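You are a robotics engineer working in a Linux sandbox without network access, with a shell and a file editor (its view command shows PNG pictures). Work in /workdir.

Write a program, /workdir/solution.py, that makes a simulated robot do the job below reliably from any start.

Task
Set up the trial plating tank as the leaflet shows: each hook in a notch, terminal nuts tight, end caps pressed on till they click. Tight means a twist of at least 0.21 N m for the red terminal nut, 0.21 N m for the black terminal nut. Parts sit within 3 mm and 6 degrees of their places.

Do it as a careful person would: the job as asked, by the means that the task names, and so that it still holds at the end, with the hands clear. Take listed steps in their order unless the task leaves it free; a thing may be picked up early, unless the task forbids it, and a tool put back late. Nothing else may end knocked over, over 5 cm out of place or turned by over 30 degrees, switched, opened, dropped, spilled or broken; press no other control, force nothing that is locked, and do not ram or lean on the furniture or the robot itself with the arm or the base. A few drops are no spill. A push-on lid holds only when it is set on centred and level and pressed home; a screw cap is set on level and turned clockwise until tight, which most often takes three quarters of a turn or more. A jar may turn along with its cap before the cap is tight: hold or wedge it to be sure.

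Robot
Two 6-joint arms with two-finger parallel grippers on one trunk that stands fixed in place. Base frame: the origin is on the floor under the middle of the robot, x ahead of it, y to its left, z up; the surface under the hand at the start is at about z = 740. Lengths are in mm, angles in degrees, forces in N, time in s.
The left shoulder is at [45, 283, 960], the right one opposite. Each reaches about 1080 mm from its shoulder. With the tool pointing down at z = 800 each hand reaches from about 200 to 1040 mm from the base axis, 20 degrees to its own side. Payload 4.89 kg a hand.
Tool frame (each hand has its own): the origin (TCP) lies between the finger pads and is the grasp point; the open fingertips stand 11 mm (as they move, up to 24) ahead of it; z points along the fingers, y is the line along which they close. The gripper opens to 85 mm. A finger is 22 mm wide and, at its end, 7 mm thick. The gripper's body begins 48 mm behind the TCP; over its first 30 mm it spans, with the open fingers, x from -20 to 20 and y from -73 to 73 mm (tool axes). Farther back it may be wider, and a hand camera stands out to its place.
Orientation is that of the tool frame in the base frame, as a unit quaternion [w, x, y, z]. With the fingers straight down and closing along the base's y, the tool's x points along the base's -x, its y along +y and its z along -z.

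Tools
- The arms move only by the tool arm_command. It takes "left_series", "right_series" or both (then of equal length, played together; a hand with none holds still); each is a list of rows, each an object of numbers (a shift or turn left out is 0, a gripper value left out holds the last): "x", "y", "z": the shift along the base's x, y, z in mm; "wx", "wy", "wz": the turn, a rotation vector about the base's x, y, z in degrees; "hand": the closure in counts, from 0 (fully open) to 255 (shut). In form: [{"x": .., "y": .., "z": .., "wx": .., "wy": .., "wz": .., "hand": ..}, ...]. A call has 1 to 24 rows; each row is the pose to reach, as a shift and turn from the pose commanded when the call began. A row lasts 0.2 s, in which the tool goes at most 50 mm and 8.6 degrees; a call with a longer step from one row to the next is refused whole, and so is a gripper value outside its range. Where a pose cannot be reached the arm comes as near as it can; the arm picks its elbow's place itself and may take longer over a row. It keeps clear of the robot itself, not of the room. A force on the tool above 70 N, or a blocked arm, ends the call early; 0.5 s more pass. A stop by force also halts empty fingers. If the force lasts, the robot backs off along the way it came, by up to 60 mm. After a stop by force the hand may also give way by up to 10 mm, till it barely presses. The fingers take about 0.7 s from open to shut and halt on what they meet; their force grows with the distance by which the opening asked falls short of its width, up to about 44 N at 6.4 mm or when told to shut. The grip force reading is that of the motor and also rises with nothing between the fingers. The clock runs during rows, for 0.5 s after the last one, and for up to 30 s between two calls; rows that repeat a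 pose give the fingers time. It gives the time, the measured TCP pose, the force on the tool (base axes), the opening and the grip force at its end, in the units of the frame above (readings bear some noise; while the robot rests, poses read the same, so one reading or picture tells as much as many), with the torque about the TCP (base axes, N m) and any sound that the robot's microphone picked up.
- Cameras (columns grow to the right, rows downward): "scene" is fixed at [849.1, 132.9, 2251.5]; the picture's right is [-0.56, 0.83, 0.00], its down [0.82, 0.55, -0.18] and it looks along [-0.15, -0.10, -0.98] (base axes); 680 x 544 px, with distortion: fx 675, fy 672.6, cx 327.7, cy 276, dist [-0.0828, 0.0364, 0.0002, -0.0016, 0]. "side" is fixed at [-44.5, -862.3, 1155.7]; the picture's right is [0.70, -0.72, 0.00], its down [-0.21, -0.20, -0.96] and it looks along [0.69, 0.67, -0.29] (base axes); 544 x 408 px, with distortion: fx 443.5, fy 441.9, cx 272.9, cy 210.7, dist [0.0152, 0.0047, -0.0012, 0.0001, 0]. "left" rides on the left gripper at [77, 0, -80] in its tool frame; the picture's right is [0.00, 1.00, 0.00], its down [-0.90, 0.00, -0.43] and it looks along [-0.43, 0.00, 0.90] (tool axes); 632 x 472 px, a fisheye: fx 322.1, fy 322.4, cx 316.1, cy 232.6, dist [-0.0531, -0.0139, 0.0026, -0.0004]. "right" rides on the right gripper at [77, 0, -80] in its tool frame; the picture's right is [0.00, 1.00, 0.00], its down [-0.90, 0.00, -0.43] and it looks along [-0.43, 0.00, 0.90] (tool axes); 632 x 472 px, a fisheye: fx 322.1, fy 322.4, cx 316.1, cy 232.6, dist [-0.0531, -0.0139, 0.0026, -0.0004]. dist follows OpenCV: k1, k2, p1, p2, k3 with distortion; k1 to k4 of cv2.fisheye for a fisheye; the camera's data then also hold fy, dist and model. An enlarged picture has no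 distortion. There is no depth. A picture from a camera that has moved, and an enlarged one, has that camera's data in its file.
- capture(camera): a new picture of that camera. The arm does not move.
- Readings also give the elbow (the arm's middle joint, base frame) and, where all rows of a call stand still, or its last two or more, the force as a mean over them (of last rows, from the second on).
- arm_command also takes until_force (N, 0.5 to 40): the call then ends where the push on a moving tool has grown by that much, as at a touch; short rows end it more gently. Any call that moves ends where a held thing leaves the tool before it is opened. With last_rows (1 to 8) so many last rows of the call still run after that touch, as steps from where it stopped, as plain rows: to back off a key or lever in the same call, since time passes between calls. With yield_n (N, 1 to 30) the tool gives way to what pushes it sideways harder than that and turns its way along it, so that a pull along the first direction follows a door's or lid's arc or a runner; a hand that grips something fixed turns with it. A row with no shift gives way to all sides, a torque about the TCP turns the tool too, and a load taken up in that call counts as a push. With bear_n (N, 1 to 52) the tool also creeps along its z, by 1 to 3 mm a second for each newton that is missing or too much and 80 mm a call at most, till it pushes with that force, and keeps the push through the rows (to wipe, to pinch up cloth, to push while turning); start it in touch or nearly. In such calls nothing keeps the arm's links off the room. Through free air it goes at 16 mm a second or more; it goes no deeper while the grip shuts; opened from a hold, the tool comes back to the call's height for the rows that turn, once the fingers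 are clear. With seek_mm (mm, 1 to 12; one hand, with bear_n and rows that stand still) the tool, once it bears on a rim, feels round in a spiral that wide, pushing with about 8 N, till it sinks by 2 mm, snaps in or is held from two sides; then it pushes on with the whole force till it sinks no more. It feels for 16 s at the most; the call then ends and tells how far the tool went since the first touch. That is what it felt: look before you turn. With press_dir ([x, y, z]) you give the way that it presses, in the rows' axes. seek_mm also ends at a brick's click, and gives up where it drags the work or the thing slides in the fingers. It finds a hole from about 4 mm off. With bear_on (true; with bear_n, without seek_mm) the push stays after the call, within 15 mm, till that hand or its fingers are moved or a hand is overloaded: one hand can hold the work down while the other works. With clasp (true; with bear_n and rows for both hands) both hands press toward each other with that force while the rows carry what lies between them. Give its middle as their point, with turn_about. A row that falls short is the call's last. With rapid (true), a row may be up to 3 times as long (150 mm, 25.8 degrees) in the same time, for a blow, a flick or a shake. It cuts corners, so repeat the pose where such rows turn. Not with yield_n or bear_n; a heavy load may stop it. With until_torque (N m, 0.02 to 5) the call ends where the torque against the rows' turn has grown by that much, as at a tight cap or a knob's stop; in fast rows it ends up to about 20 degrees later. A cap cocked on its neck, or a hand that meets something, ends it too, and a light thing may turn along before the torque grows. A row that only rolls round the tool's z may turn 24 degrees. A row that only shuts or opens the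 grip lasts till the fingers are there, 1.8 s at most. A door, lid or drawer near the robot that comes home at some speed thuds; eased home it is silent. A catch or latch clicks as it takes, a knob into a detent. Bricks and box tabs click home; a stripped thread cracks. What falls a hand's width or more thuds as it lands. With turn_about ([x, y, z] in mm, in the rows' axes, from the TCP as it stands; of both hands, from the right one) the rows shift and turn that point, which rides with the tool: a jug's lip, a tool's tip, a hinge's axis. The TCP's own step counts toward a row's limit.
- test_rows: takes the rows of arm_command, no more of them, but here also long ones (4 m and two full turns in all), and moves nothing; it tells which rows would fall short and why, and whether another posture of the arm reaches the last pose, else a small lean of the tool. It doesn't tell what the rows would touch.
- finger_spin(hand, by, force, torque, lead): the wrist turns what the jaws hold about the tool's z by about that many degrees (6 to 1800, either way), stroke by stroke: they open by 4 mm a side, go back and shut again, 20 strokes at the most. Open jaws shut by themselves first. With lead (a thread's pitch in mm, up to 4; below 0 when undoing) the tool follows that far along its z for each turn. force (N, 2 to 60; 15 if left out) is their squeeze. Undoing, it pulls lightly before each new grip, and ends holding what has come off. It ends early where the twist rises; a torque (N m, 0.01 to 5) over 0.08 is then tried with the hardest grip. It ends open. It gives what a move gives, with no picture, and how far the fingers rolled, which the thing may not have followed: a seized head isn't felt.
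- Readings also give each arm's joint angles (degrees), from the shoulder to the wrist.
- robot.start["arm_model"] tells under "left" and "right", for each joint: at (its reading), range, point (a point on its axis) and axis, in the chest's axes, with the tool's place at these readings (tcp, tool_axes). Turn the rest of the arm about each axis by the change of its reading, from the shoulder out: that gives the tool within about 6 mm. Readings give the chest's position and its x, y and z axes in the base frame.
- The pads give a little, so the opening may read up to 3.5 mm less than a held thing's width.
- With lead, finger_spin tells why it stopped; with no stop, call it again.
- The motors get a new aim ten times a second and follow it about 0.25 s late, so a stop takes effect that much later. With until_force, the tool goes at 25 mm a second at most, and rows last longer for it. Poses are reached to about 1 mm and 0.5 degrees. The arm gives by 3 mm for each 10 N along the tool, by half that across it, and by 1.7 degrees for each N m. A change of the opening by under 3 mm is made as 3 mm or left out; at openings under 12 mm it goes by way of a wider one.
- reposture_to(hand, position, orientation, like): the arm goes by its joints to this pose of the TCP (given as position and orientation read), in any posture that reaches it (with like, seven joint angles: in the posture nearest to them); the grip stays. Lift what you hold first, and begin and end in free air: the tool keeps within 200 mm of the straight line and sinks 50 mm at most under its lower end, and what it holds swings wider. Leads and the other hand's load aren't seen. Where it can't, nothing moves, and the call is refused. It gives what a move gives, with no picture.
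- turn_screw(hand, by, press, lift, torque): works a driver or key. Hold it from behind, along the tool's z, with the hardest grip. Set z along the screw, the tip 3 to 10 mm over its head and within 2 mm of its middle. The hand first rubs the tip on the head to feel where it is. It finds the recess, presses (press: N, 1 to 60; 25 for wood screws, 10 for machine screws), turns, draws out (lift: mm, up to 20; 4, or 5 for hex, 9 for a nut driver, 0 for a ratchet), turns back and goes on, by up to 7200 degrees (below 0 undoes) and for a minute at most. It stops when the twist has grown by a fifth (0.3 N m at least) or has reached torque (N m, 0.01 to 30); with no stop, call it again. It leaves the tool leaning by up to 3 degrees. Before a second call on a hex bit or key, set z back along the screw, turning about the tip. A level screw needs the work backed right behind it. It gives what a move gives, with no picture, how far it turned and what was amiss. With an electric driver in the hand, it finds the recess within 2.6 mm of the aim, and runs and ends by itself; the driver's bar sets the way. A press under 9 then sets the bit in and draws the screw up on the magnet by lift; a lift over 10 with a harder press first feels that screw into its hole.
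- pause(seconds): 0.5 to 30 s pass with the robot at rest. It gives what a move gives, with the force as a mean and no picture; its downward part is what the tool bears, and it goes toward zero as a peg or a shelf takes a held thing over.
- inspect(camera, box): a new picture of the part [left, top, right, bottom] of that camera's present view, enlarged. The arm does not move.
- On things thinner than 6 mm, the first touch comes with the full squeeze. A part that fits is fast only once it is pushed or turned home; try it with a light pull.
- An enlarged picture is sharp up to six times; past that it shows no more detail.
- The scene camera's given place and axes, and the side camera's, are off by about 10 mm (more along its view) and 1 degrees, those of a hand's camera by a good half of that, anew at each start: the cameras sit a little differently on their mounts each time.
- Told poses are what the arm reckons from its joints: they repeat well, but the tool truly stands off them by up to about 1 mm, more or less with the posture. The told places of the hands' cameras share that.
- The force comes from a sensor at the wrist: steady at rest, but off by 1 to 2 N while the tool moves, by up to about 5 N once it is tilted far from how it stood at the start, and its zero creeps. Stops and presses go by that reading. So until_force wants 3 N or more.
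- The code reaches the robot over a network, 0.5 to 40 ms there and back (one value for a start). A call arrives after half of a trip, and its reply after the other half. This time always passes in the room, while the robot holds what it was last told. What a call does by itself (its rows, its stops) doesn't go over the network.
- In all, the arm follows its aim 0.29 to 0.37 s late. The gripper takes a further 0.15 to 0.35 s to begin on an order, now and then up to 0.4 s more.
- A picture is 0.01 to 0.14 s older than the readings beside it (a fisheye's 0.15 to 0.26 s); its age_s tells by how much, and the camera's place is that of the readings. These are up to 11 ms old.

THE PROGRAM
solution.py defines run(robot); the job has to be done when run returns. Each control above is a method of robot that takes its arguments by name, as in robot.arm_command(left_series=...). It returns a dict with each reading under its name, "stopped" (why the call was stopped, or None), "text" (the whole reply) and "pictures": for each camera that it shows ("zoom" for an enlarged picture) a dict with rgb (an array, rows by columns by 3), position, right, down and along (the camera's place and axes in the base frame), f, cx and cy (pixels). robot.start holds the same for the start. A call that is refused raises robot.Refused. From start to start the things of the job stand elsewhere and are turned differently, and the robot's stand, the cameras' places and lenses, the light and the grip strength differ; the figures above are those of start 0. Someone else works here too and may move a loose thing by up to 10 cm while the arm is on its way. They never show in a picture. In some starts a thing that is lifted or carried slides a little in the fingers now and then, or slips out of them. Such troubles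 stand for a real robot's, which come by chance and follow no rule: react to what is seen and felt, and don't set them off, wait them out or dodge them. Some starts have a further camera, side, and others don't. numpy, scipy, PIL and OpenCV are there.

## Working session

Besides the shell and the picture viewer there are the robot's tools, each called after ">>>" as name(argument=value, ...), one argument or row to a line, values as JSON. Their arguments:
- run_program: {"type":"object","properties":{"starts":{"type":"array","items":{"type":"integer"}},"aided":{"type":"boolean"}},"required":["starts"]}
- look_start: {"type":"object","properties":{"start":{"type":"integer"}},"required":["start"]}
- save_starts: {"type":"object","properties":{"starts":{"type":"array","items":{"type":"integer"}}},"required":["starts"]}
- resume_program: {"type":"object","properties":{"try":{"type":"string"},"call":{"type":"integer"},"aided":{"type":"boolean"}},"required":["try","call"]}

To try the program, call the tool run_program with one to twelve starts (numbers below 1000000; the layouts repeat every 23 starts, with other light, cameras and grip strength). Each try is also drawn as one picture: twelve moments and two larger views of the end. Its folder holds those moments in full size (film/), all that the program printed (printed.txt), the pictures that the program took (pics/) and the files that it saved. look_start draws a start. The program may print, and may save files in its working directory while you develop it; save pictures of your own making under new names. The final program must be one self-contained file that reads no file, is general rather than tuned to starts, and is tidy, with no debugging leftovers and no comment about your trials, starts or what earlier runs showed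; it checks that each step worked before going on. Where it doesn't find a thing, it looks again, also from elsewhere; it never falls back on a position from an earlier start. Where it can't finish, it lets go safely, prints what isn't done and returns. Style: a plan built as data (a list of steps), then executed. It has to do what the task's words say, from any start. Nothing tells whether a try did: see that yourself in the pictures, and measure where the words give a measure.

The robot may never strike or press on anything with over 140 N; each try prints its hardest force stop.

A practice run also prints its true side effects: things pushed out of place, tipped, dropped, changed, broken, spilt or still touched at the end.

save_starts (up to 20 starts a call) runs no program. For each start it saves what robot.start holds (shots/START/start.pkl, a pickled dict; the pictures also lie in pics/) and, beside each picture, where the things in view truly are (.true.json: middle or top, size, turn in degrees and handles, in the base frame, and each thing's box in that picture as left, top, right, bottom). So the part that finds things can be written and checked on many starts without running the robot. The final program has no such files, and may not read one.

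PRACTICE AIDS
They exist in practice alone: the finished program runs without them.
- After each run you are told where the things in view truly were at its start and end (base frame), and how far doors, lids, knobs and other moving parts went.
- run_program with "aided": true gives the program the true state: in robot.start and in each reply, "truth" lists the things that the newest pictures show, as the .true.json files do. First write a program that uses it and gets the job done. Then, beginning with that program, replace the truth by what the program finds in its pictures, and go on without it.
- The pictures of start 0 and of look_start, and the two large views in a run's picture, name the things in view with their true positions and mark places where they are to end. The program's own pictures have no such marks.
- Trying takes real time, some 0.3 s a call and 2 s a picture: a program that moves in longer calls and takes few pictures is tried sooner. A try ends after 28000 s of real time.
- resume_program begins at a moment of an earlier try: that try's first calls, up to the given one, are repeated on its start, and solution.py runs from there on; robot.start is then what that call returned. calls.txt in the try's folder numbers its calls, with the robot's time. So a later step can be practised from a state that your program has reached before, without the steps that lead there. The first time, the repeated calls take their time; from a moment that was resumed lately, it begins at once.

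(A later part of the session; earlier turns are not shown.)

```bash
cd /workdir && wc -l src/* && cat src/20_fit.py | head -150
```

```text
   129 src/00_head.py
   149 src/10_shape.py
    83 src/15_models.py
   173 src/20_fit.py
   108 src/30_world.py
   354 src/40_arm.py
   158 src/50_lines.py
   321 src/55_detect.py
   267 src/60_scout.py
   466 src/70_grips.py
    99 src/75_room.py
   131 src/78_inspect.py
   389 src/80_work.py
    47 src/90_job.py
  2874 total
# ---------------------------------------------------------------------------------------------
# Pictures, and fitting a shape to their edges
# ---------------------------------------------------------------------------------------------

class View:
    """An enlarged (undistorted) picture with its camera's pose and the tool's pose as told;
    blinds hide part of it."""

    def __init__(self, picture, hand, told):
        self.told, self.pose = told, None
        self.hand, self.rgb, self.blinds = hand, picture["rgb"], []
        self.f, self.centre = picture["f"], np.array([picture["cx"], picture["cy"]], float)
        self.size = np.array(self.rgb.shape[1::-1])
        self._slopes = None

    @property
    def eye(self):
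        return self.pose[:3, 3]

    def project(self, points):
        """Pixels and depths of points."""
        p = (points - self.eye) @ self.pose[:3, :3]
        return p[..., :2] / np.maximum(p[..., 2:], 1e-3) * self.f + self.centre, p[..., 2]

    def rays(self, pixels):
        flat = (pixels - self.centre) / self.f
        return unit(np.concatenate([flat, np.ones(flat.shape[:-1] + (1,))], -1)) @ self.pose[:3, :3].T

    def holds(self, points, border=3.0):
        pixels, depth = self.project(points)
        room = np.minimum(pixels, self.size - 1 - pixels)
        return (depth > 20) & (np.minimum(room[..., 0], room[..., 1]) > border)

    def sees(self, points, others):
        """Which points are in the picture and not hidden by any of the other things."""
        seen = self.holds(points)
        if not seen.any():
            return seen
        middle = points[seen].mean(0)
        reach, others = norm(points[seen] - middle).max(), [*self.blinds, *others]
        poses, bounds = np.array([other.pose for other in others]), np.array([other.shape.bounds for other in others])
        ends = (np.array([middle, self.eye]) - poses[:, None, :3, 3]) @ poses[:, :3, :3]
        a, b = ((bounds[:, k] + pad - ends[:, 0]) / (ends[:, 1] - ends[:, 0] + 1e-9) for k, pad in enumerate((-reach, reach)))
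        for k in np.nonzero(np.minimum(a, b).max(1, initial=0) < np.maximum(a, b).min(1, initial=1))[0]:
            seen[seen] = ~others[k].shape.hides((points[seen] - poses[k, :3, 3]) @ poses[k, :3, :3], ends[k, 1])
        return seen

    def lab(self):
        return cv2.cvtColor(self.rgb.astype(np.float32) / 255, cv2.COLOR_RGB2Lab)

    def slopes(self):
        """Structure tensor of the colours over the root of its trace, in 64ths of the picture's own grain."""
        if self._slopes is None:
            image = cv2.GaussianBlur(np.sqrt(self.rgb.astype(np.float32) + 12) * 24, (0, 0), 0.8)
            gx, gy = (cv2.Scharr(image, cv2.CV_32F, *order, scale=1 / 32) for order in ((1, 0), (0, 1)))
            tensor = np.dstack([(gx * gx).sum(2), (gx * gy).sum(2), (gy * gy).sum(2)])
            trace = tensor[..., :1] + tensor[..., 2:] + 1e-3
            grain = np.percentile(trace[::3, ::3], 40) + 0.5
            self._slopes = np.clip(64 * tensor / np.sqrt(trace * grain), -3e4, 3e4).astype(np.int16)
        return self._slopes

    def edges_near(self, pixels, normals, reach):
        """Offset (along the normals) and worth (0..1) of the likeliest edge within about reach pixels."""
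        span = int(np.ceil(min(2.2 * reach, 40))) + 1
        steps = np.arange(-span, span + 1, dtype=np.float32)
        (x, y), (nx, ny) = (v.T.astype(np.float32)[..., None] for v in (pixels, normals))
        J = cv2.remap(self.slopes(), x + nx * steps, y + ny * steps, cv2.INTER_LINEAR) / np.float32(64)
        trace = J[..., 0] + J[..., 2]
        across = trace * (J[..., 0] * (nx * nx) + J[..., 1] * (2 * nx * ny) + J[..., 2] * (ny * ny))
        along = trace * trace - across
        size = np.sqrt(np.maximum(across, 0))
        before, here, after = size[:, :-2], size[:, 1:-1], size[:, 2:]
        peak = (here >= before) & (here > after)
        offset = steps[1:-1] + np.where(peak, (before - after) / (2 * (before - 2 * here + after) - 1e-6), 0)
        clean = np.sqrt(np.maximum(across - 6 * along - 1.5, 0))[:, 1:-1]
        worth = peak * clean / (clean + 1.5) * np.exp(-0.5 * (offset / reach) ** 2)
        best = np.arange(len(pixels)), worth.argmax(1)
        return offset[best], worth[best]


def edge_terms(view, points, tangents, pivot, reach):
    """Offsets (mm) of the picture's edges from these points, their worth, and how a small shift
    and turn (radians) about the pivot would move the points."""
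    pixels, depth = view.project(points)
    normals = unit(view.project(points + 0.1 * tangents)[0] - pixels)[:, ::-1] * (-1, 1)
    scale = view.f / depth
    offset, worth = view.edges_near(pixels, normals, max(reach * scale.mean(), 0.8))
    across = np.column_stack([normals, -dot(pixels - view.centre, normals) / view.f]) @ view.pose[:3, :3].T
    return offset / scale, worth, np.hstack([across, cross(points - pivot, across)])


def visible_edges(shape, T, view, others=(), thin=1):
    points, tangents = shape.outline(apply(inverse(T), view.eye))
    points, tangents = points[::thin], tangents[::thin]
    seen = view.sees(apply(T, points), others)
    return points[seen], tangents[seen]


def nudged(T, step, pivot):
    R = Rotation.from_rotvec(step[3:]).as_matrix()
    return pose(R, pivot + step[:3] - R @ pivot) @ T


FREE = (20, 20, 20, 30, 30, 30)
STANDING = (20, 20, 1, 0.01, 0.01, 30)


def fit(shape, T, views, others=(), reaches=(2, 1, 0.5), slack=FREE, axes=np.eye(3), pivot=None, thin=1):
    """Pull a shape's pose onto the edges in the views. slack is how far it may stray along and
    about the axes. Gives the pose and, for each view and end of the shape, the amount of edge
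    found and of edge looked for."""
    pivot = apply(T, shape.middle) if pivot is None else pivot
    basis = np.kron(np.eye(2), axes)
    prior = basis @ np.diag(1 / np.r_[slack[:3], np.radians(slack[3:])] ** 2) @ basis.T
    strayed, tally = np.zeros(6), np.zeros((len(views), 2, 2))
    for stage, reach in enumerate(reaches):
        if stage % 2 == 0:
            edges = [visible_edges(shape, T, view, others, thin) for view in views]
        for _ in range(2):
            terms = {i: edge_terms(view, apply(T, points), tangents @ T[:3, :3].T, pivot, reach)
                     for i, (view, (points, tangents)) in enumerate(zip(views, edges)) if len(points) > 2}
            if not terms:
                return T, tally
            offset, worth, J = (np.concatenate(column) for column in zip(*terms.values()))
            step = np.zeros(6)
            for _ in range(3):
                weight = worth / (1 + ((offset - J @ step) / (0.7 * reach)) ** 2) / (4 * reach ** 2)
                step = np.linalg.solve(J.T @ (J * weight[:, None]) + prior, J.T @ (weight * offset) - prior @ strayed)
            T, strayed = nudged(T, step, pivot + strayed[:3]), strayed + step
    for i, (_, worth, _) in terms.items():
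        upper = edges[i][0][:, 2] > shape.neck
        tally[i] = [(worth[end].sum() * thin, end.sum() * thin) for end in (~upper, upper)]
    return T, tally


def glance(points, tangents, poses, view, reach):
    """For each of many poses, how much edge a view shows at these points of a shape; NaN if out of it."""
    places, ways = apply(poses, points), tangents @ np.swapaxes(poses[:, :3, :3], 1, 2)
    inside, found = np.nonzero(view.holds(places).all(1))[0], np.full(len(poses), np.nan)
    for k in np.array_split(inside, len(inside) * len(points) // 20000 + 1) if len(inside) and len(points) else ():
        worth = edge_terms(view, places[k].reshape(-1, 3), ways[k].reshape(-1, 3), 0, reach)[1]
        found[k] = worth.reshape(len(k), -1).mean(1)
    return found


def slid(shape, T, views, others):
    """The pose, slid over the bench to where its edges meet those of the views best."""
    steps = np.arange(-12, 13, 3)
    poses = moved(T, np.array([(x, y, 0) for x in steps for y in steps if np.hypot(x, y) < 13]))
    thin = max(1, len(shape.points) // 50)
```

```bash
cd /workdir && cat src/60_scout.py
```

```text
# ---------------------------------------------------------------------------------------------
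# Looking: the overview, close looks, and the search for what is missing
# ---------------------------------------------------------------------------------------------

OVERVIEW = {  # the camera's place, the spot of the bench that it looks at, its heading
    "right": [((420, -200, 1200), (560, -150), 0), ((330, -100, 1200), (330, -100), 0),
              ((380, -20, 1170), (600, -130), -20), ((560, 50, 1230), (680, -120), -60),
              ((620, -150, 1250), (760, -200), -30), ((710, -100, 1260), (880, -170), -20),
              ((750, -330, 1260), (920, -380), 0), ((740, -430, 1260), (900, -620), -30),
              ((740, -620, 1260), (890, -540), 30), ((600, -680, 1220), (880, -620), 10),
              ((620, -620, 1220), (720, -450), 80), ((420, -620, 1170), (600, -420), 60),
              ((560, -480, 1220), (490, -340), 100), ((440, -620, 1200), (330, -600), 100),
              ((520, -720, 1220), (520, -680), 20), ((330, -500, 1200), (350, -620), -20),
              ((400, -500, 1220), (500, -480), 0), ((350, -380, 1170), (600, -330), 30),
              ((450, -300, 1170), (820, -150), 10), ((600, -380, 1250), (760, -400), 0),
              ((480, -330, 1200), (620, -500), -45), ((600, -280, 1220), (480, -280), -70),
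              ((330, -250, 1200), (330, -400), -60)],
    "left": [((420, 200, 1200), (560, 200), 0), ((330, 250, 1200), (330, 100), -40), ((380, 20, 1170), (620, 130), 20),
             ((560, -50, 1230), (700, 120), 60), ((560, 160, 1220), (490, 20), -100), ((450, 200, 1170), (820, 50), -10),
             ((620, 150, 1250), (760, 200), 30), ((720, 130, 1260), (870, 130), 20), ((720, 330, 1260), (880, 500), 40),
             ((600, 380, 1250), (760, 330), 0), ((760, 560, 1260), (880, 480), -20), ((620, 600, 1220), (740, 350), -80),
             ((560, 520, 1220), (430, 430), -100), ((520, 650, 1220), (520, 560), -20), ((420, 620, 1170), (620, 380), -60),
             ((330, 480, 1200), (430, 480), 0), ((420, 420, 1200), (350, 420), -40), ((350, 380, 1170), (600, 330), -30),
             ((400, 250, 1200), (400, 450), 70)],
}
UNSEEN = Shape([box((200, 1500), 1500, (0, 900)), box((800, 1500), 1500, (0, 1000)), box((880, 1500), 1500, (0, 1120))],
               grain=900)
LIKELY, SURE, CONFIRMED = 0.44, 0.57, 0.46


def disc(middle, radius):
    return middle + np.vstack([radius * bearing(np.arange(0, 360, 30)), radius / 2 * bearing(np.arange(15, 360, 60)), [0 * EZ]])


class Scout:
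    def __init__(self, rig):
        self.rig, self.world, self.combed = rig, rig.world, []

    def missing(self):
        known = [thing.kind for thing in self.world.things] + [arm.held.kind for arm in self.rig.arms if arm.held]
        counts = {kind: count - known.count(kind) for kind, count in STOCK.items()}
        return {kind: count for kind, count in counts.items() if count > 0}

    def overview(self, astray=0.0):
        """Pictures of the whole bench, from places that may be that far from the usual ones."""
        views = []
        for arm in self.rig.arms:
            arm.other.park()
            for eye, spot, way in OVERVIEW[arm.name]:
                aside = self.rig.random.uniform(-astray, astray, (2, 3)) * (1, 1, 0)
                with suppress(Setback):
                    arm.travel(arm.aimed(eye + aside[0], (*spot, BENCH) + aside[1], way, 17))
                    views.append(arm.picture())
        return views

    def survey(self):
        """Calibrate the cameras and find everything."""
        self.world.things = [Thing("unseen", UNSEEN, np.eye(4))]
        views = self.overview()
        calibrate(self.rig.arms, views)
        self.world.things = []
        finder = Finder(self.world, views)
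        for kind in FIXTURES[:-1]:
            finder.find(kind, 1, LIKELY)
        if not self.world.all("tank"):
            raise Setback("the tank was not found")
        found = self.harvest(finder, LIKELY)
        finder.find("cradle", 1, LIKELY - 0.05)
        self.note_clutter(finder)
        self.sift(finder, found)
        self.follow_up(finder)
        self.note_clutter(finder)

    def harvest(self, finder, least):
        """Find what is missing in these views; what was found may account for what hid another."""
        found = []
        while True:
            new = [thing for kind, count in self.missing().items() if kind not in FIXTURES
                   for thing in finder.find(kind, count, least)]
            found += new
            if not any(thing.kind in HANGERS for thing in new):
                return found

    def note_clutter(self, finder):
        """Take strong lines that nothing accounts for as the tops of other things; tall ones reach to the wall."""
        lines, weights = finder.unexplained(400)
        points, whose = along_lines(lines, 5)
        height, gap = points[:, 2] - self.world.top, self.world.gaps(points, 0, far=200, bench=False, clutter=False)
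        apart = (np.abs(points[:, 1] - self.world.tank.middle[1]) > 330) & (gap > 45)
        apart &= (height < 55) | (points[:, 0] > self.world.wall - 330)
        least = np.where(apart, 3.2, np.where(height < 30, 6, 20))
        points = points[(height > 3) & (gap > 9) & (weights[whose] > least)]
        tall = points[points[:, 2] > self.world.top + 40]
        tall = tall[self.world.gaps(tall, 0, far=60, bench=False, clutter=False) > 45]
        cells = np.unique((tall // 12).astype(int), axis=0) * 12 + 6
        backs = [np.array([x, y, z]) + (back, 0, -drop) for x, y, z in cells for drop in np.arange(0, z - self.world.top, 20)
                 for back in (range(0, 200, 25) if x > self.world.wall - 260 else (0,))]
        self.world.clutter = cKDTree(np.vstack([points, np.unique(np.array(backs).reshape(-1, 3) // 8, axis=0) * 8 + 4]))

    def sift(self, finder, found):
        """Look closely at doubtful finds; where one proves false, the next best gets its turn."""
        for _ in range(4):
            doubtful = sorted((thing for thing in found if thing.score < SURE), key=lambda thing: thing.score)
            if all([self.confirm(thing) for thing in doubtful if thing.score < SURE]):
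                return
            found = self.harvest(finder, LIKELY)

    def follow_up(self, finder, wanted=None):
        """Look closely at the likeliest places for what is still missing."""
        x, y = np.meshgrid(np.arange(self.world.front + 20, self.world.wall - 10, 20), np.arange(-760, 560, 20))
        cells = np.c_[x.ravel(), y.ravel(), np.full(x.size, self.world.top + 14)]
        cells = cells[self.world.gaps(cells, 0, bench=False, clutter=False) > 1]
        for shelf in self.world.all("shelf"):
            under = apply(inverse(shelf.pose), cells)
            cells = cells[(under[:, 0] < 60) | (np.abs(under[:, 1]) > 215)]
        blind = np.clip(1 - sum(view.sees(cells, self.world.things) for view in finder.views) / 7, 0.02, 1)
        around = cdist(cells, cells) < 75
        for _ in range(14):
            kinds = [kind for kind in self.missing() if kind not in FIXTURES and wanted in (None, kind)]
            if not kinds:
                self.combed = []
                return
            lines, weights = finder.lines
            points, whose = along_lines(lines, 5)
            hints = [(points, np.minimum(weights[whose], 8) / 12 * (points[:, 2] < self.world.top + 120))]
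            hints += [(spot[None], 14 / (2 + rank)) for kind in kinds if kind in SMALL
                      for rank, spot in enumerate(finder.spots(SPOTS[kind])[:4])]
            signs = sum(((cdist(cells[:, :2], p[:, :2]) < 14) * w).sum(1) for p, w in hints)
            kin = [group for group in (HANGERS + SMALL + ("rack",), INSTRUMENTS + BARS + ("stand",))
                   if set(group) & set(kinds)]
            kin = np.array([thing.middle for thing in self.world.all("tank", *sum(kin, ()))])
            unvisited = 0.12 ** (cdist(cells, np.reshape(self.combed, (-1, 3))) < 85).sum(1)
            promise = (blind + np.minimum(signs, 3)) * unvisited * np.exp(-cdist(cells, kin).min(1) / 130)
            near = around[(around @ promise).argmax()]
            place = np.average(cells[near], 0, promise[near] + 1e-9)
            self.combed.append(place)
            self.comb(place, 85, cells[near][np.argsort(-promise[near])[:24]])

    def comb(self, place, radius, points=None, views=()):
        """Look at a place from all sides and find what is missing there."""
        ring = disc(place, radius)
        views = list(views) + self.look(ring if points is None else points, 6, ring, views)
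        found = self.harvest(Finder(self.world, views), CONFIRMED) if len(views) > 2 else []
        for thing in found:
            if thing.score < SURE - 0.05 and norm(thing.middle - place) > 20:
                self.confirm(thing, False)

    def search(self, kind, place):
        """Find a lost part again: round the place, else in the tank, else over the whole bench."""
        self.comb(np.array([place[0], place[1], self.world.top + 14]), 140)
        if kind in self.missing():
            floor = apply(self.world.tank.pose, [(x, y, 22) for x in range(-105, 106, 35) for y in range(-85, 81, 33)])
            self.comb(floor.mean(0), 125, floor, self.look(floor, 7, disc(floor.mean(0), 125)))
        if kind in self.missing():
            finder = Finder(self.world, self.overview(50))
            self.sift(finder, self.harvest(finder, LIKELY))
            self.follow_up(finder, kind)

    def take_stock(self, place):
        """See where the tank and all loose parts are; those that are gone may be in the way at this place of the tank."""
        self.relocate(self.world.tank)
        self.mind_rack()
        for part in self.world.loose:
            self.confirm(part, False)
        if set(self.missing()) - set(FIXTURES):
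            self.comb(apply(self.world.tank.pose, place), 110)

    def mind_rack(self, place=None):
        """Find the rack again, unless it is far from the place of concern. It is light; if it has been pushed, it must go back."""
        for rack in self.world.all("rack"):
            before = rack.pose
            if place is None or rack.distance(place)[0] < 120:
                with suppress(Setback):
                    self.relocate(rack)
            if rack.home is None and not alike(before, rack.pose, 25, 15):
                rack.home = before

    def confirm(self, thing, comb=True):
        """Look closely at a thing and mend its pose; if it is not there, forget it and look round."""
        points = apply(thing.pose, thing.shape.points)
        frame_points = np.vstack([points, disc(thing.middle, 45)])
        views, points = [], points[::max(1, len(points) // 40)]
        for count in (3, 2):
            views += self.look(points, count, frame_points, views, (thing,))
            best = Finder(self.world, views).best_twin([thing.kind], thing.pose, (thing,))
            if best.score > CONFIRMED + 0.05 * (count == 3):
                thing.pose, thing.score = best.pose, best.score
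                self.refresh(views, thing)
                return True
        self.world.things.remove(thing)
        if comb:
            self.comb(np.array([*thing.middle[:2], self.world.top + 14]), 110, None, views)
        return False

    def refresh(self, views, but):
        """Mend the poses of the rack and of other loose things where these views show them well."""
        finder = Finder(self.world, views)
        for thing in self.world.all("rack") + self.world.loose:
            points, share = apply(thing.pose, thing.shape.points[::7]), 0.25 if thing.kind == "rack" else 0.6
            if thing is not but and sum(view.sees(points, self.world.without(thing)).mean() > share for view in views) > 2:
                better = finder.tested(thing.kind, thing.pose, thing.kind == "rack", (thing,))
                if better.score > SURE - 0.05:
                    thing.pose, thing.score = better.pose, better.score

    def relocate(self, fixture):
        """Find a fixture again that may have shifted."""
        points = apply(fixture.pose, fixture.shape.points[::len(fixture.shape.points) // 60])
        finder = Finder(self.world, self.look(points, 5, np.vstack([points, disc(fixture.middle, 170)]), (), (fixture,)))
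        found = [finder.tested(fixture.kind, finder.tested(fixture.kind, fixture.pose, True, [fixture]).pose, False, [fixture])]
        if found[0].score < LIKELY:
            with self.world.supposing([fixture, *self.world.riders(fixture)]):
                found = finder.find(fixture.kind, 1, LIKELY - 0.1)
        if not found:
            raise Setback(f"the {fixture.kind} was not found again")
        T = found[0].pose
        self.world.carry(fixture, T @ turn(EZ, 180) if fixture.kind == "rack" and T[:3, 0] @ fixture.pose[:3, 0] < 0 else T)

    def viewpoints(self, arm, points, frame_points, count, earlier, skip=(), hand=None):
        """Tool poses from which an arm's camera sees the points from sides other than those of the
        earlier eyes, and their worth. The other arm's hand may be in the way, and stay there."""
        target = (frame_points.min(0) + frame_points.max(0)) / 2
        ways = np.array([bearing(a) * np.sin(t) + EZ * np.cos(t) for t in np.radians((9, 24, 40, 56))
                         for a in np.arange(0, 360, 60 if t < 0.2 else 24)])
        nearest = max(230, 2.3 * norm(frame_points - target).max())
        eyes = np.vstack([target + ways * (nearest + further) for further in (0, 100, 220)])
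        poses = arm.aimed(eyes[:, None], target, np.arange(0, 360, 45))
        q = arm.joints(poses)
        usable = np.isfinite(q[..., 0]) & (poses[..., 2, 2] < -0.45)
        others = [thing for thing in self.world.without(*skip)
                  if thing.kind in FIXTURES + ("leaflet",) or norm(thing.middle - target) < thing.shape.radius + 70]
        seen = np.ones((len(eyes), len(points)), bool)
        for other in others + [hand] * bool(hand):
            local = inverse(other.pose)
            seen &= ~other.shape.hides(np.tile(apply(local, points), (len(eyes), 1)),
                                       np.repeat(apply(local, eyes), len(points), 0)).reshape(seen.shape)
        ways, need = unit(eyes - target), np.ones(len(points))
        merit = (nearest / norm(eyes - target)) ** 0.6 * (0.7 + 0.3 * ways[:, 2])
        for eye in earlier:
            merit *= np.clip(np.sin(np.radians(angle_between(ways, eye - target))) / (0.9 if hand else 0.57), 0.1, 1)
        chosen, worth, last = [], 0, arm.angles
        while len(chosen) < count and usable.any():
            gain = merit * (seen @ need + 0.01) * usable.any(1)
            k = gain.argmax()
            options = np.nonzero(usable[k])[0]
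            gap = arm.clearance(q[k, options], bool(arm.other.held)) - 10 * bool(hand)
            usable[k] = False
            if gap.max() > 18:
                effort = norm((q[k, options] - last) * (1, 1, 1, 1, 1, 0.7)) + 1e3 * (gap < 18) - 4 * gap
                chosen.append(poses[k, options[effort.argmin()]])
                last, worth, need = q[k, options[effort.argmin()]], worth + gain[k], need * np.where(seen[k], 0.65, 1)
                merit *= np.clip(angle_between(ways, ways[k]) / 35, 0.1, 1)
        return chosen, worth

    def look(self, points, count, frame_points=None, earlier=(), skip=()):
        """Pictures of the points from different sides, with the frame's points in them."""
        frame_points = points if frame_points is None else frame_points
        plans = [(arm, *self.viewpoints(arm, points, frame_points, count, [view.eye for view in earlier], skip))
                 for arm in self.rig.arms if not arm.held]
        arm, poses, _ = max(plans, key=lambda plan: plan[2] * (1 if plan[0].parked else 1.15))
        views = []
        while poses:
            with suppress(Setback):
                arm.travel(poses.pop(int(norm(arm.joints(np.array(poses)) - arm.angles).argmin())))
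                views.append(arm.picture(frame_points))
        return views
```

```bash
cd /workdir && cat src/55_detect.py
```

```text
# ---------------------------------------------------------------------------------------------
# Finding things: guesses from corners, rods and spots of colour, tested against the pictures
# ---------------------------------------------------------------------------------------------

def corners(lines, reach):
    """For each two lines at right angles: their frame, the gap between them, and their spans in it."""
    ways, middles = unit(lines[:, 1] - lines[:, 0]), lines.mean(1)
    a, b = np.nonzero((np.abs(ways @ ways.T) < 0.1) & (cdist(middles, middles) < reach))
    longer = norm(lines[a, 1] - lines[a, 0]) > 0.8 * norm(lines[b, 1] - lines[b, 0])
    a, b = a[longer], b[longer]
    R = frame(cross(ways[a], ways[b]), ways[a])
    origin = middles[a] + ways[a] * ((middles[b] - middles[a]) * ways[a]).sum(1, keepdims=True)
    spans = np.stack([((lines[k] - origin[:, None]) * R[:, None, :, axis]).sum(2) for axis, k in enumerate((a, b))], 1)
    return pose(R, origin), ((middles[b] - origin) * R[:, :, 2]).sum(1), spans


def distinct(poses, shape, count, apart=4.0):
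    """The first so many poses that differ from each other."""
    marks, kept = apply(poses, np.array([shape.bounds[0], shape.bounds[1], shape.middle + 20 * EX])), []
    left = np.ones(len(poses), bool)
    while left.any() and len(kept) < count:
        kept.append(left.argmax())
        left &= norm(marks - marks[kept[-1]]).max(1) > apart
    return poses[kept]


def corner_guesses(shape, lines, weights, shortest, admits, count):
    """Poses that lay two edges of the shape on two of the lines, best first by the other lines they meet."""
    edges = shape.lines[norm(shape.lines[:, 1] - shape.lines[:, 0]) > shortest]
    own, own_gaps, own_spans = corners(np.vstack([edges, edges[:, ::-1]]), 1e4)
    lengths = norm(lines[:, 1] - lines[:, 0])
    usable = np.nonzero((lengths > shortest) & (lengths < 2.1 * shape.radius))[0]
    poses = [np.zeros((0, 4, 4))]
    for T, gap, spans in zip(*corners(lines[usable[np.argsort(-weights[usable])[:350]]], 1.2 * shape.radius)):
        k = np.nonzero(np.abs(own_gaps - gap) < 1.6)[0]
        shared = np.minimum(own_spans[k, :, 1], spans[:, 1]) - np.maximum(own_spans[k, :, 0], spans[:, 0])
        alike = (shared > 0.8 * np.ptp(spans, axis=1)) & (shared > 0.3 * np.ptp(own_spans[k], axis=2))
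        poses.append(T @ inverse(own[k[alike.all(1)]]))
    poses = np.concatenate(poses)
    poses = poses[admits(poses)]
    cell, low = 1.2, shape.bounds[0] - 4
    high = np.minimum(shape.bounds[1], shape.lines.max((0, 1))) + 4
    low = np.maximum(low, shape.lines.min((0, 1)) - 4)
    grid = np.zeros(((high - low) / cell).astype(int) + 1, np.uint8)
    for line in shape.lines:
        first, last = ((line.min(0) - low) / cell - 0.8).astype(int), ((line.max(0) - low) / cell + 1.8).astype(int)
        grid[tuple(map(slice, first, last))] |= np.uint8(1 << np.abs(line[1] - line[0]).argmax())
    points, whose = along_lines(lines, shape.radius / 14)
    ways, worth = unit(lines[:, 1] - lines[:, 0])[whose], np.minimum(weights, 12)[whose]
    middles, score = apply(poses, shape.middle[None])[:, 0], np.zeros(len(poses))
    patches = np.unique((middles // 25) @ (1, 1e3, 1e6), return_inverse=True)[1]
    for patch in range(patches.max(initial=-1) + 1):
        members = np.nonzero(patches == patch)[0]
        near = norm(points - middles[members].mean(0)) < shape.radius + 15
        for k in np.array_split(members, len(members) // 300 + 1):
            at = np.clip(((apply(inverse(poses[k]), points[near]) - low) / cell).astype(int), 0, np.array(grid.shape) - 1)
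            bits = (np.abs(ways[near] @ poses[k, :3, :3]) > 0.985) @ (1, 2, 4)
            score[k] = ((grid[at[..., 0], at[..., 1], at[..., 2]] & bits) > 0) @ worth[near]
    return distinct(poses[np.argsort(-score)[:20000]], shape, count)


def rod_guesses(shape, lines, weights, views, admits):
    """Poses that lay an instrument's rod along one of the lines, and its head on edges of the views."""
    length, poses = -shape.bounds[0, 2], [np.zeros((0, 4, 4))]
    spans = norm(lines[:, 1] - lines[:, 0])
    for k in [k for k in np.argsort(-weights * spans) if 20 < spans[k] < length + 5][:200]:
        for near, far in (lines[k], lines[k, ::-1]):
            axis = unit(near - far)
            poses.append(pose(frame(axis, cross(axis, (0.6, 0.1, 0.8))),
                              near + np.outer(np.arange(0, max(length - spans[k], 1), 5), axis)))
    poses = np.concatenate(poses)
    poses = poses[admits(poses)]
    rims = np.nonzero(norm(shape.points[:, :2]) > 11)[0][::4]
    found = np.reshape([glance(shape.points[rims], shape.tangents[rims], poses, view, 1.8) for view in views], (len(views), -1))
    return distinct(poses[np.argsort(-np.nansum(found, 0) / (np.isfinite(found).sum(0) + 1))], shape, 60)


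def spot_guesses(kind, spot, top):
    """Poses of a round part whose head is at the spot: upright, upside down, then lying or leaning."""
    shape = SHAPES[kind]
    head = np.array([0, 0, min(shape.bounds[1, 2] / 2, 13)])
    length = head[2] - shape.bounds[0, 2]
    rise = np.clip((spot[2] - top - 3) / length, 0, 0.9) if length > 40 else 0
    ways = bearing(np.arange(0, 360, 8 if length > 40 else 30)) * np.sqrt(1 - rise ** 2) + rise * EZ
    R = frame(np.vstack([EZ, -EZ, ways, *[ways + 1.1 * EZ] * (kind in NUTS)]), (0.6, -0.8, 0.1))
    poses = pose(R, spot - R @ head)
    lowest = apply(poses, shape.skin)[..., 2].min(1) - top
    return moved(poses, np.outer(lowest * (lowest < 5), -EZ))


BLENDS = {  # the blend of L, a and b in which a tint stands out, by how much at least, and the blur in mm
    "red": ((0, 1, 0), 5, 7.5), "dark": ((-1, 0, -0.5), 5, 7.5), "pale": ((0.1, 0, -1), 0.9, 7.5),
    "bright": ((1, 0, -0.5), 4, 7.5), "broad and pale": ((0.1, 0, -1), 0.9, 11.5)}


def colour_spots(views, top):
    """Points in space at which several views show a small round patch of each tint."""
    peaks = {tint: [] for tint in BLENDS}
    for number, view in enumerate(views):
        scale = view.f / ((view.eye[2] - top) / max(-view.rays(view.size / 2)[2], 0.4))
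        shrink = min(1, 4 / 7.5 / scale)
        lab = cv2.resize(view.lab(), None, fx=shrink, fy=shrink, interpolation=cv2.INTER_AREA)
        for tint, (blend, least, blur) in BLENDS.items():
            size = blur * scale * shrink
            smooth = cv2.GaussianBlur(lab @ np.float32(blend), (0, 0), size)
            xx, yy, xy = (cv2.Sobel(smooth, cv2.CV_32F, *order) / 4 for order in ((2, 0), (0, 2), (1, 1)))
            bulge = (-(xx + yy) / 2 - np.hypot((xx - yy) / 2, xy)) * 2 * size ** 2
            rows, columns = np.nonzero((bulge == cv2.dilate(bulge, np.ones((9, 9)))) & (bulge > least))
            best = np.argsort(-bulge[rows, columns])[:30]
            rays = view.rays((np.c_[columns, rows][best] + 0.5) / shrink - 0.5)
            peaks[tint] += [np.r_[number, view.eye, ray, b] for ray, b in zip(rays, bulge[rows, columns][best])]
    return {tint: crossings(np.array(rays).reshape(-1, 8), top) for tint, rays in peaks.items()}


def crossings(rays, top, within=7.0):
    """Points that sight lines (view number, eye, direction, strength) of several views pass, each
    with the sum of their strengths. Points just over the bench need fewer of them."""
    number, eye, way = rays[:, 0], rays[:, 1:4], rays[:, 4:7]
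    a, b = np.nonzero((number[:, None] < number) & (way @ way.T < 0.985))
    normal = cross(way[a], way[b])
    ranges = (cross(eye[b] - eye[a], way[b]) * normal).sum(1) / (normal * normal).sum(1)
    points = eye[a] + way[a] * ranges[:, None]
    points = points[(np.abs(((eye[b] - eye[a]) * unit(normal)).sum(1)) < 4) & (ranges > 80)
                    & (points[:, 2] > top + 18) & (points[:, 2] < top + 170)]
    low = eye + way * ((top + 11 - eye[:, 2]) / np.minimum(way[:, 2], -0.1))[:, None]
    points, bonus = np.vstack([low, points]), np.r_[np.full(len(low), 1.6), np.ones(len(points))]
    ranges = points @ way.T - (eye * way).sum(1)
    votes = np.maximum(1 - (cdist(points, eye, "sqeuclidean") - ranges ** 2) / within ** 2, 0) * bonus[:, None]
    found, sums = [], votes.sum(1)
    while len(points) and len(found) < 120 and sums.max() > 2.1:
        k = sums.argmax()
        used = votes[k] > 0
        across = np.eye(3) - way[used, :, None] * way[used, None]
        spot = low[used].mean(0) if k < len(low) else np.linalg.solve(across.sum(0), (across @ eye[used, :, None]).sum(0))[:, 0]
        found.append((spot, rays[used, 7].sum()))
        sums -= votes[:, used].sum(1)
        votes[:, used] = 0
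    return found


def tint_of(points, views, others):
    """What the thing at these points looks to be made of."""
    colours = [np.zeros((0, 3))]
    for view in views:
        columns, rows = view.project(points[view.sees(points, others)])[0].round().astype(int).T
        colours.append(view.rgb[rows, columns] + 4.0)
    colours = np.concatenate(colours)
    if not len(colours):
        return None
    level = np.median([np.percentile(view.rgb[::16, ::16, 1], 75) for view in views])
    green, blue, light = np.median(np.c_[colours[:, 1:] / colours[:, :2], colours[:, 1] / level], axis=0)
    if green < 0.74:
        return "red" if blue > 0.8 else "copper"
    if blue < 0.62:
        return "brass"
    return "blue" if green > 1.35 and blue > 1.25 else "dark" if light < 0.45 else "grey" if light < 0.8 else "pale"


STEEL = ("dark", "grey", "pale")
TINTS = {"heater": ("red",), "air pipe": ("blue",), "thermometer": STEEL + ("brass", "copper"),
         "anode bar": ("copper", "red"), "cathode bar": ("brass",), "red nut": ("red", "copper"),
         "black nut": STEEL[:2], "cap": STEEL[1:], "panel": ("brass",), "anode": STEEL}
SPOTS = {"heater": "red", "thermometer": "broad and pale", "air pipe": "pale",
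         "red nut": "red", "black nut": "dark", "cap": "pale"}


def twins(kind, T):
    """The pose and others that look much like it."""
    middle = SHAPES[kind].middle
    if kind in HANGERS:
        turns = [((0, 9.8, 0), EZ, 180), ((0, 9.8, -69.5), EY, 180), ((0, 9.8, -69.5), EX, 180)]
        turns += [((0, 9.8, -103.5), EX, angle) for angle in (-12, -6, 6, 12)]
    elif kind in BARS:
        turns = [(middle, EX, angle) for angle in (90, 180, 270)]
    else:
        turns = [] if kind in INSTRUMENTS + FIXTURES else [(middle, EX, 180)]
    return [T] + [T @ shift(*point) @ turn(axis, angle) @ shift(*np.negative(point)) for point, axis, angle in turns]


class Finder:
    """Finds things in one set of views."""

    def __init__(self, world, views):
        self.world, self.views, self.finds = world, views, []
        self._lines = self._spots = None

    @property
    def lines(self):
        return self.unexplained(170)

    def unexplained(self, height):
        """Those lines in space, up to a height, that no known thing accounts for."""
        if self._lines is None:
            self._lines = raise_lines(self.views, self.world.top, 2.3 if len(self.views) > 9 else 1.7)
        lines, weights = self._lines
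        points = np.linspace(lines[:, 0], lines[:, 1], 5, axis=1)
        gap = self.world.gaps(points, 0, far=3, bench=False, clutter=False)
        free = ((gap < 1.8).sum(1) < 4) & (points[..., 2].min(1) < self.world.top + height)
        return lines[free], weights[free]

    def spots(self, tint):
        """Spots of a tint that no known thing accounts for, the plainest first."""
        if self._spots is None:
            self._spots = colour_spots(self.views, self.world.top)
            self._spots["pale"] += [pair for pair in self._spots["bright"] if self.world.in_tank(pair[0], 40)]
        found = [(strength / (1 + sum(view.sees(spot[None], self.world.things)[0] for view in self.views)), spot)
                 for spot, strength in self._spots[tint] if 2 < self.world.gaps(spot[None], 0, bench=False, clutter=False)[0]
                 and self.world.gaps(spot[None], 0)[0] < 24]
        return [spot for _, spot in sorted(found, key=lambda pair: -pair[0])]

    def possible(self, kind, poses, give=4.0, skip=()):
        """Which poses stand in nothing else, and do not float."""
        if kind in FIXTURES:
            facing = (poses[:, 0, 0] > 0.8) | (kind != "shelf")
            return facing & (poses[:, 2, 2] > 0.997) & (np.abs(poses[:, 2, 3] - self.world.top) < 7)
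        shape = SHAPES[kind]
        skin = apply(poses, shape.sparse_skin)
        lowest = skin[..., 2].min(1) - self.world.top
        result = (lowest > -give) & (lowest < 150)
        cores, gaps = apply(poses[result], shape.cores), self.world.gaps(skin[result], 0, skip, far=22)
        result[result] = ((gaps.min(1) < 20) & ((gaps < 1.5 - give).mean(1) < 0.2)
                          & (self.world.clearance(cores, 0, skip, far=2, clutter=False) > 1.5 - give))
        return result

    def showing(self, shape, T, others, count):
        """The views that show most of a thing, from different sides."""
        points = apply(T, shape.points[::max(1, len(shape.points) // 24)])
        worth = np.array([view.sees(points, others).mean() for view in self.views])
        ways, chosen = unit(np.reshape([view.eye for view in self.views], (-1, 3)) - points.mean(0)), []
        while len(chosen) < count and worth.max(initial=0) > 0.04:
            chosen.append(worth.argmax())
            worth = worth * np.clip(angle_between(ways, ways[chosen[-1]]) / 30, 0.3, 1)
            worth[chosen] = 0
        return [self.views[k] for k in chosen]

    def tested(self, kind, T, rough=False, skip=()):
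        """The thing that a guess leads to; its score is 0 if that cannot be."""
        shape, others = SHAPES[kind], self.world.without(*skip)
        views = self.showing(shape, T, others, 4 if rough else 12)
        slack = (20, 20, 5, 0.05, 0.05, 30) if kind in FIXTURES else FREE
        thin = max(1, len(shape.points) // (70 if rough else 500))
        if rough and (kind in SMALL or kind in INSTRUMENTS and T[2, 2] < -0.999):
            T = slid(shape, T, views, others)
        T, tally = fit(shape, T, views, others, (3, 1.5, 0.8) if rough else (2, 1.2, 0.7, 0.5), slack, thin=thin)
        if kind in SMALL + ("thermometer", "air pipe") and abs(T[2, 2]) < 0.95:
            T = pose(frame(T[:3, 2], cross(EZ, T[:3, 2])), T[:3, 3])
        T = T if rough else rolled(kind, T, views[:6], others)
        sound = len(views) > 1 and self.possible(kind, T[None], 2.5, skip)[0]
        sound = sound and (kind in FIXTURES or tint_of(apply(T, shape.cores), views, others) in TINTS[kind])
        thing = Thing(kind, shape, T, support(tally) * sound * (1.3 if kind == "thermometer" else 1))
        if sound and kind in NUTS and T[2, 2] < 0.6:
            boss = apply(T, 6.5 * bearing(np.arange(0, 360, 45)) - 0.1 * EZ)
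            thing.score += 0.09 if tint_of(boss, views, others + [thing]) in ("brass", "copper") else -0.09
        return thing

    def best_twin(self, kinds, T, skip=()):
        found = [self.tested(kind, twin, False, skip) for kind in kinds for twin in twins(kind, T)
                 if self.possible(kind, twin[None], 6, skip)[0]]
        return max(found, key=lambda thing: thing.score, default=Thing(kinds[0], SHAPES[kinds[0]], T))

    def at_spots(self, kind):
        """For each spot of a kind's tint, the poses that it suggests."""
        probe, things, poses = SHAPES["cap"], self.world.things, []
        for rank, spot in enumerate(self.spots(SPOTS[kind]) if kind in SPOTS else ()):
            T = pose(None, spot - probe.middle)
            if rank < 12 or tint_of(apply(T, probe.cores), self.showing(probe, T, things, 6), things) in TINTS[kind]:
                poses.append(spot_guesses(kind, spot, self.world.top))
        return np.reshape(poses, (len(poses), -1 if poses else 3, 4, 4))

    def plausible(self, kind, poses):
        poses = poses.reshape(-1, 4, 4)
        return poses[self.possible(kind, poses, 6)]

    def guesses(self, kind):
        """Batches of poses to try, the likeliest first."""
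        shape, bars = SHAPES[kind], self.world.all(*BARS)
        if kind == "cradle":
            yield [shift(*bar.middle[:2], self.world.top) @ turn(EZ, heading(bar.pose)) @ shift(x, y)
                   for bar in bars if bar.middle[2] > self.world.top + 15 for x in (-8, 0, 8) for y in (-42, 0, 42)]
        if len(shape.boxes):
            shortest, count = (30, 10) if kind in FIXTURES else (8, 70 if kind in HANGERS else 25)
            yield corner_guesses(shape, *self.lines, shortest, lambda poses: self.possible(kind, poses), count)
        elif kind in INSTRUMENTS:
            yield [stand.pose @ shift(0, y, 110.2) @ turn(EZ, roll)
                   for stand in self.world.all("stand") for y in (-58, 0, 58) for roll in (0, 60, 120)]
            spotted = self.at_spots(kind)
            yield self.plausible(kind, np.vstack([spotted[:12, 0], spotted[:, 1]]))
            yield rod_guesses(shape, *self.lines, self.views, lambda poses: self.possible(kind, poses, 6))
            yield self.plausible(kind, spotted[:4, 2:])
        else:
            yield [bar.pose @ shift(side * POST_X, 0, BAR_END + height)
                   for bar in bars if bar.seat for side in SIDES for height in (2, 7)]
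            spotted = self.at_spots(kind)
            for batch in (spotted[:12, :2], spotted[12:, 0], spotted[:4, 2:], spotted[4:24, 2:]):
                yield self.plausible(kind, batch)

    def find(self, kind, count, least):
        """Add up to so many things of a kind to the world, and give them. Nothing is found twice."""
        found = []
        for batch in self.guesses(kind):
            for guess in sorted((self.tested(kind, T, True) for T in batch), key=lambda thing: -thing.score)[:count + 8]:
                known = [other.middle for other in self.world.things + self.finds if other.kind == kind]
                if (guess.score > least - 0.1 and self.possible(kind, guess.pose[None], 2.5)[0]
                        and all(norm(guess.middle - middle) > 9 for middle in known)):
                    thing = self.best_twin([kind], guess.pose)
                    if thing.score > least:
                        self.add(thing)
                        found.append(thing)
                    if len(found) == count:
                        return found
        return found

    def add(self, thing):
        self.world.things.append(thing)
        self.finds.append(thing)
        if thing.kind == "tank":
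            self.world.top = thing.pose[2, 3]
        if thing.kind == "shelf":
            self.world.things.append(Thing("leaflet", SHAPES["leaflet"], thing.pose @ LEAFLET_ON_SHELF))
```

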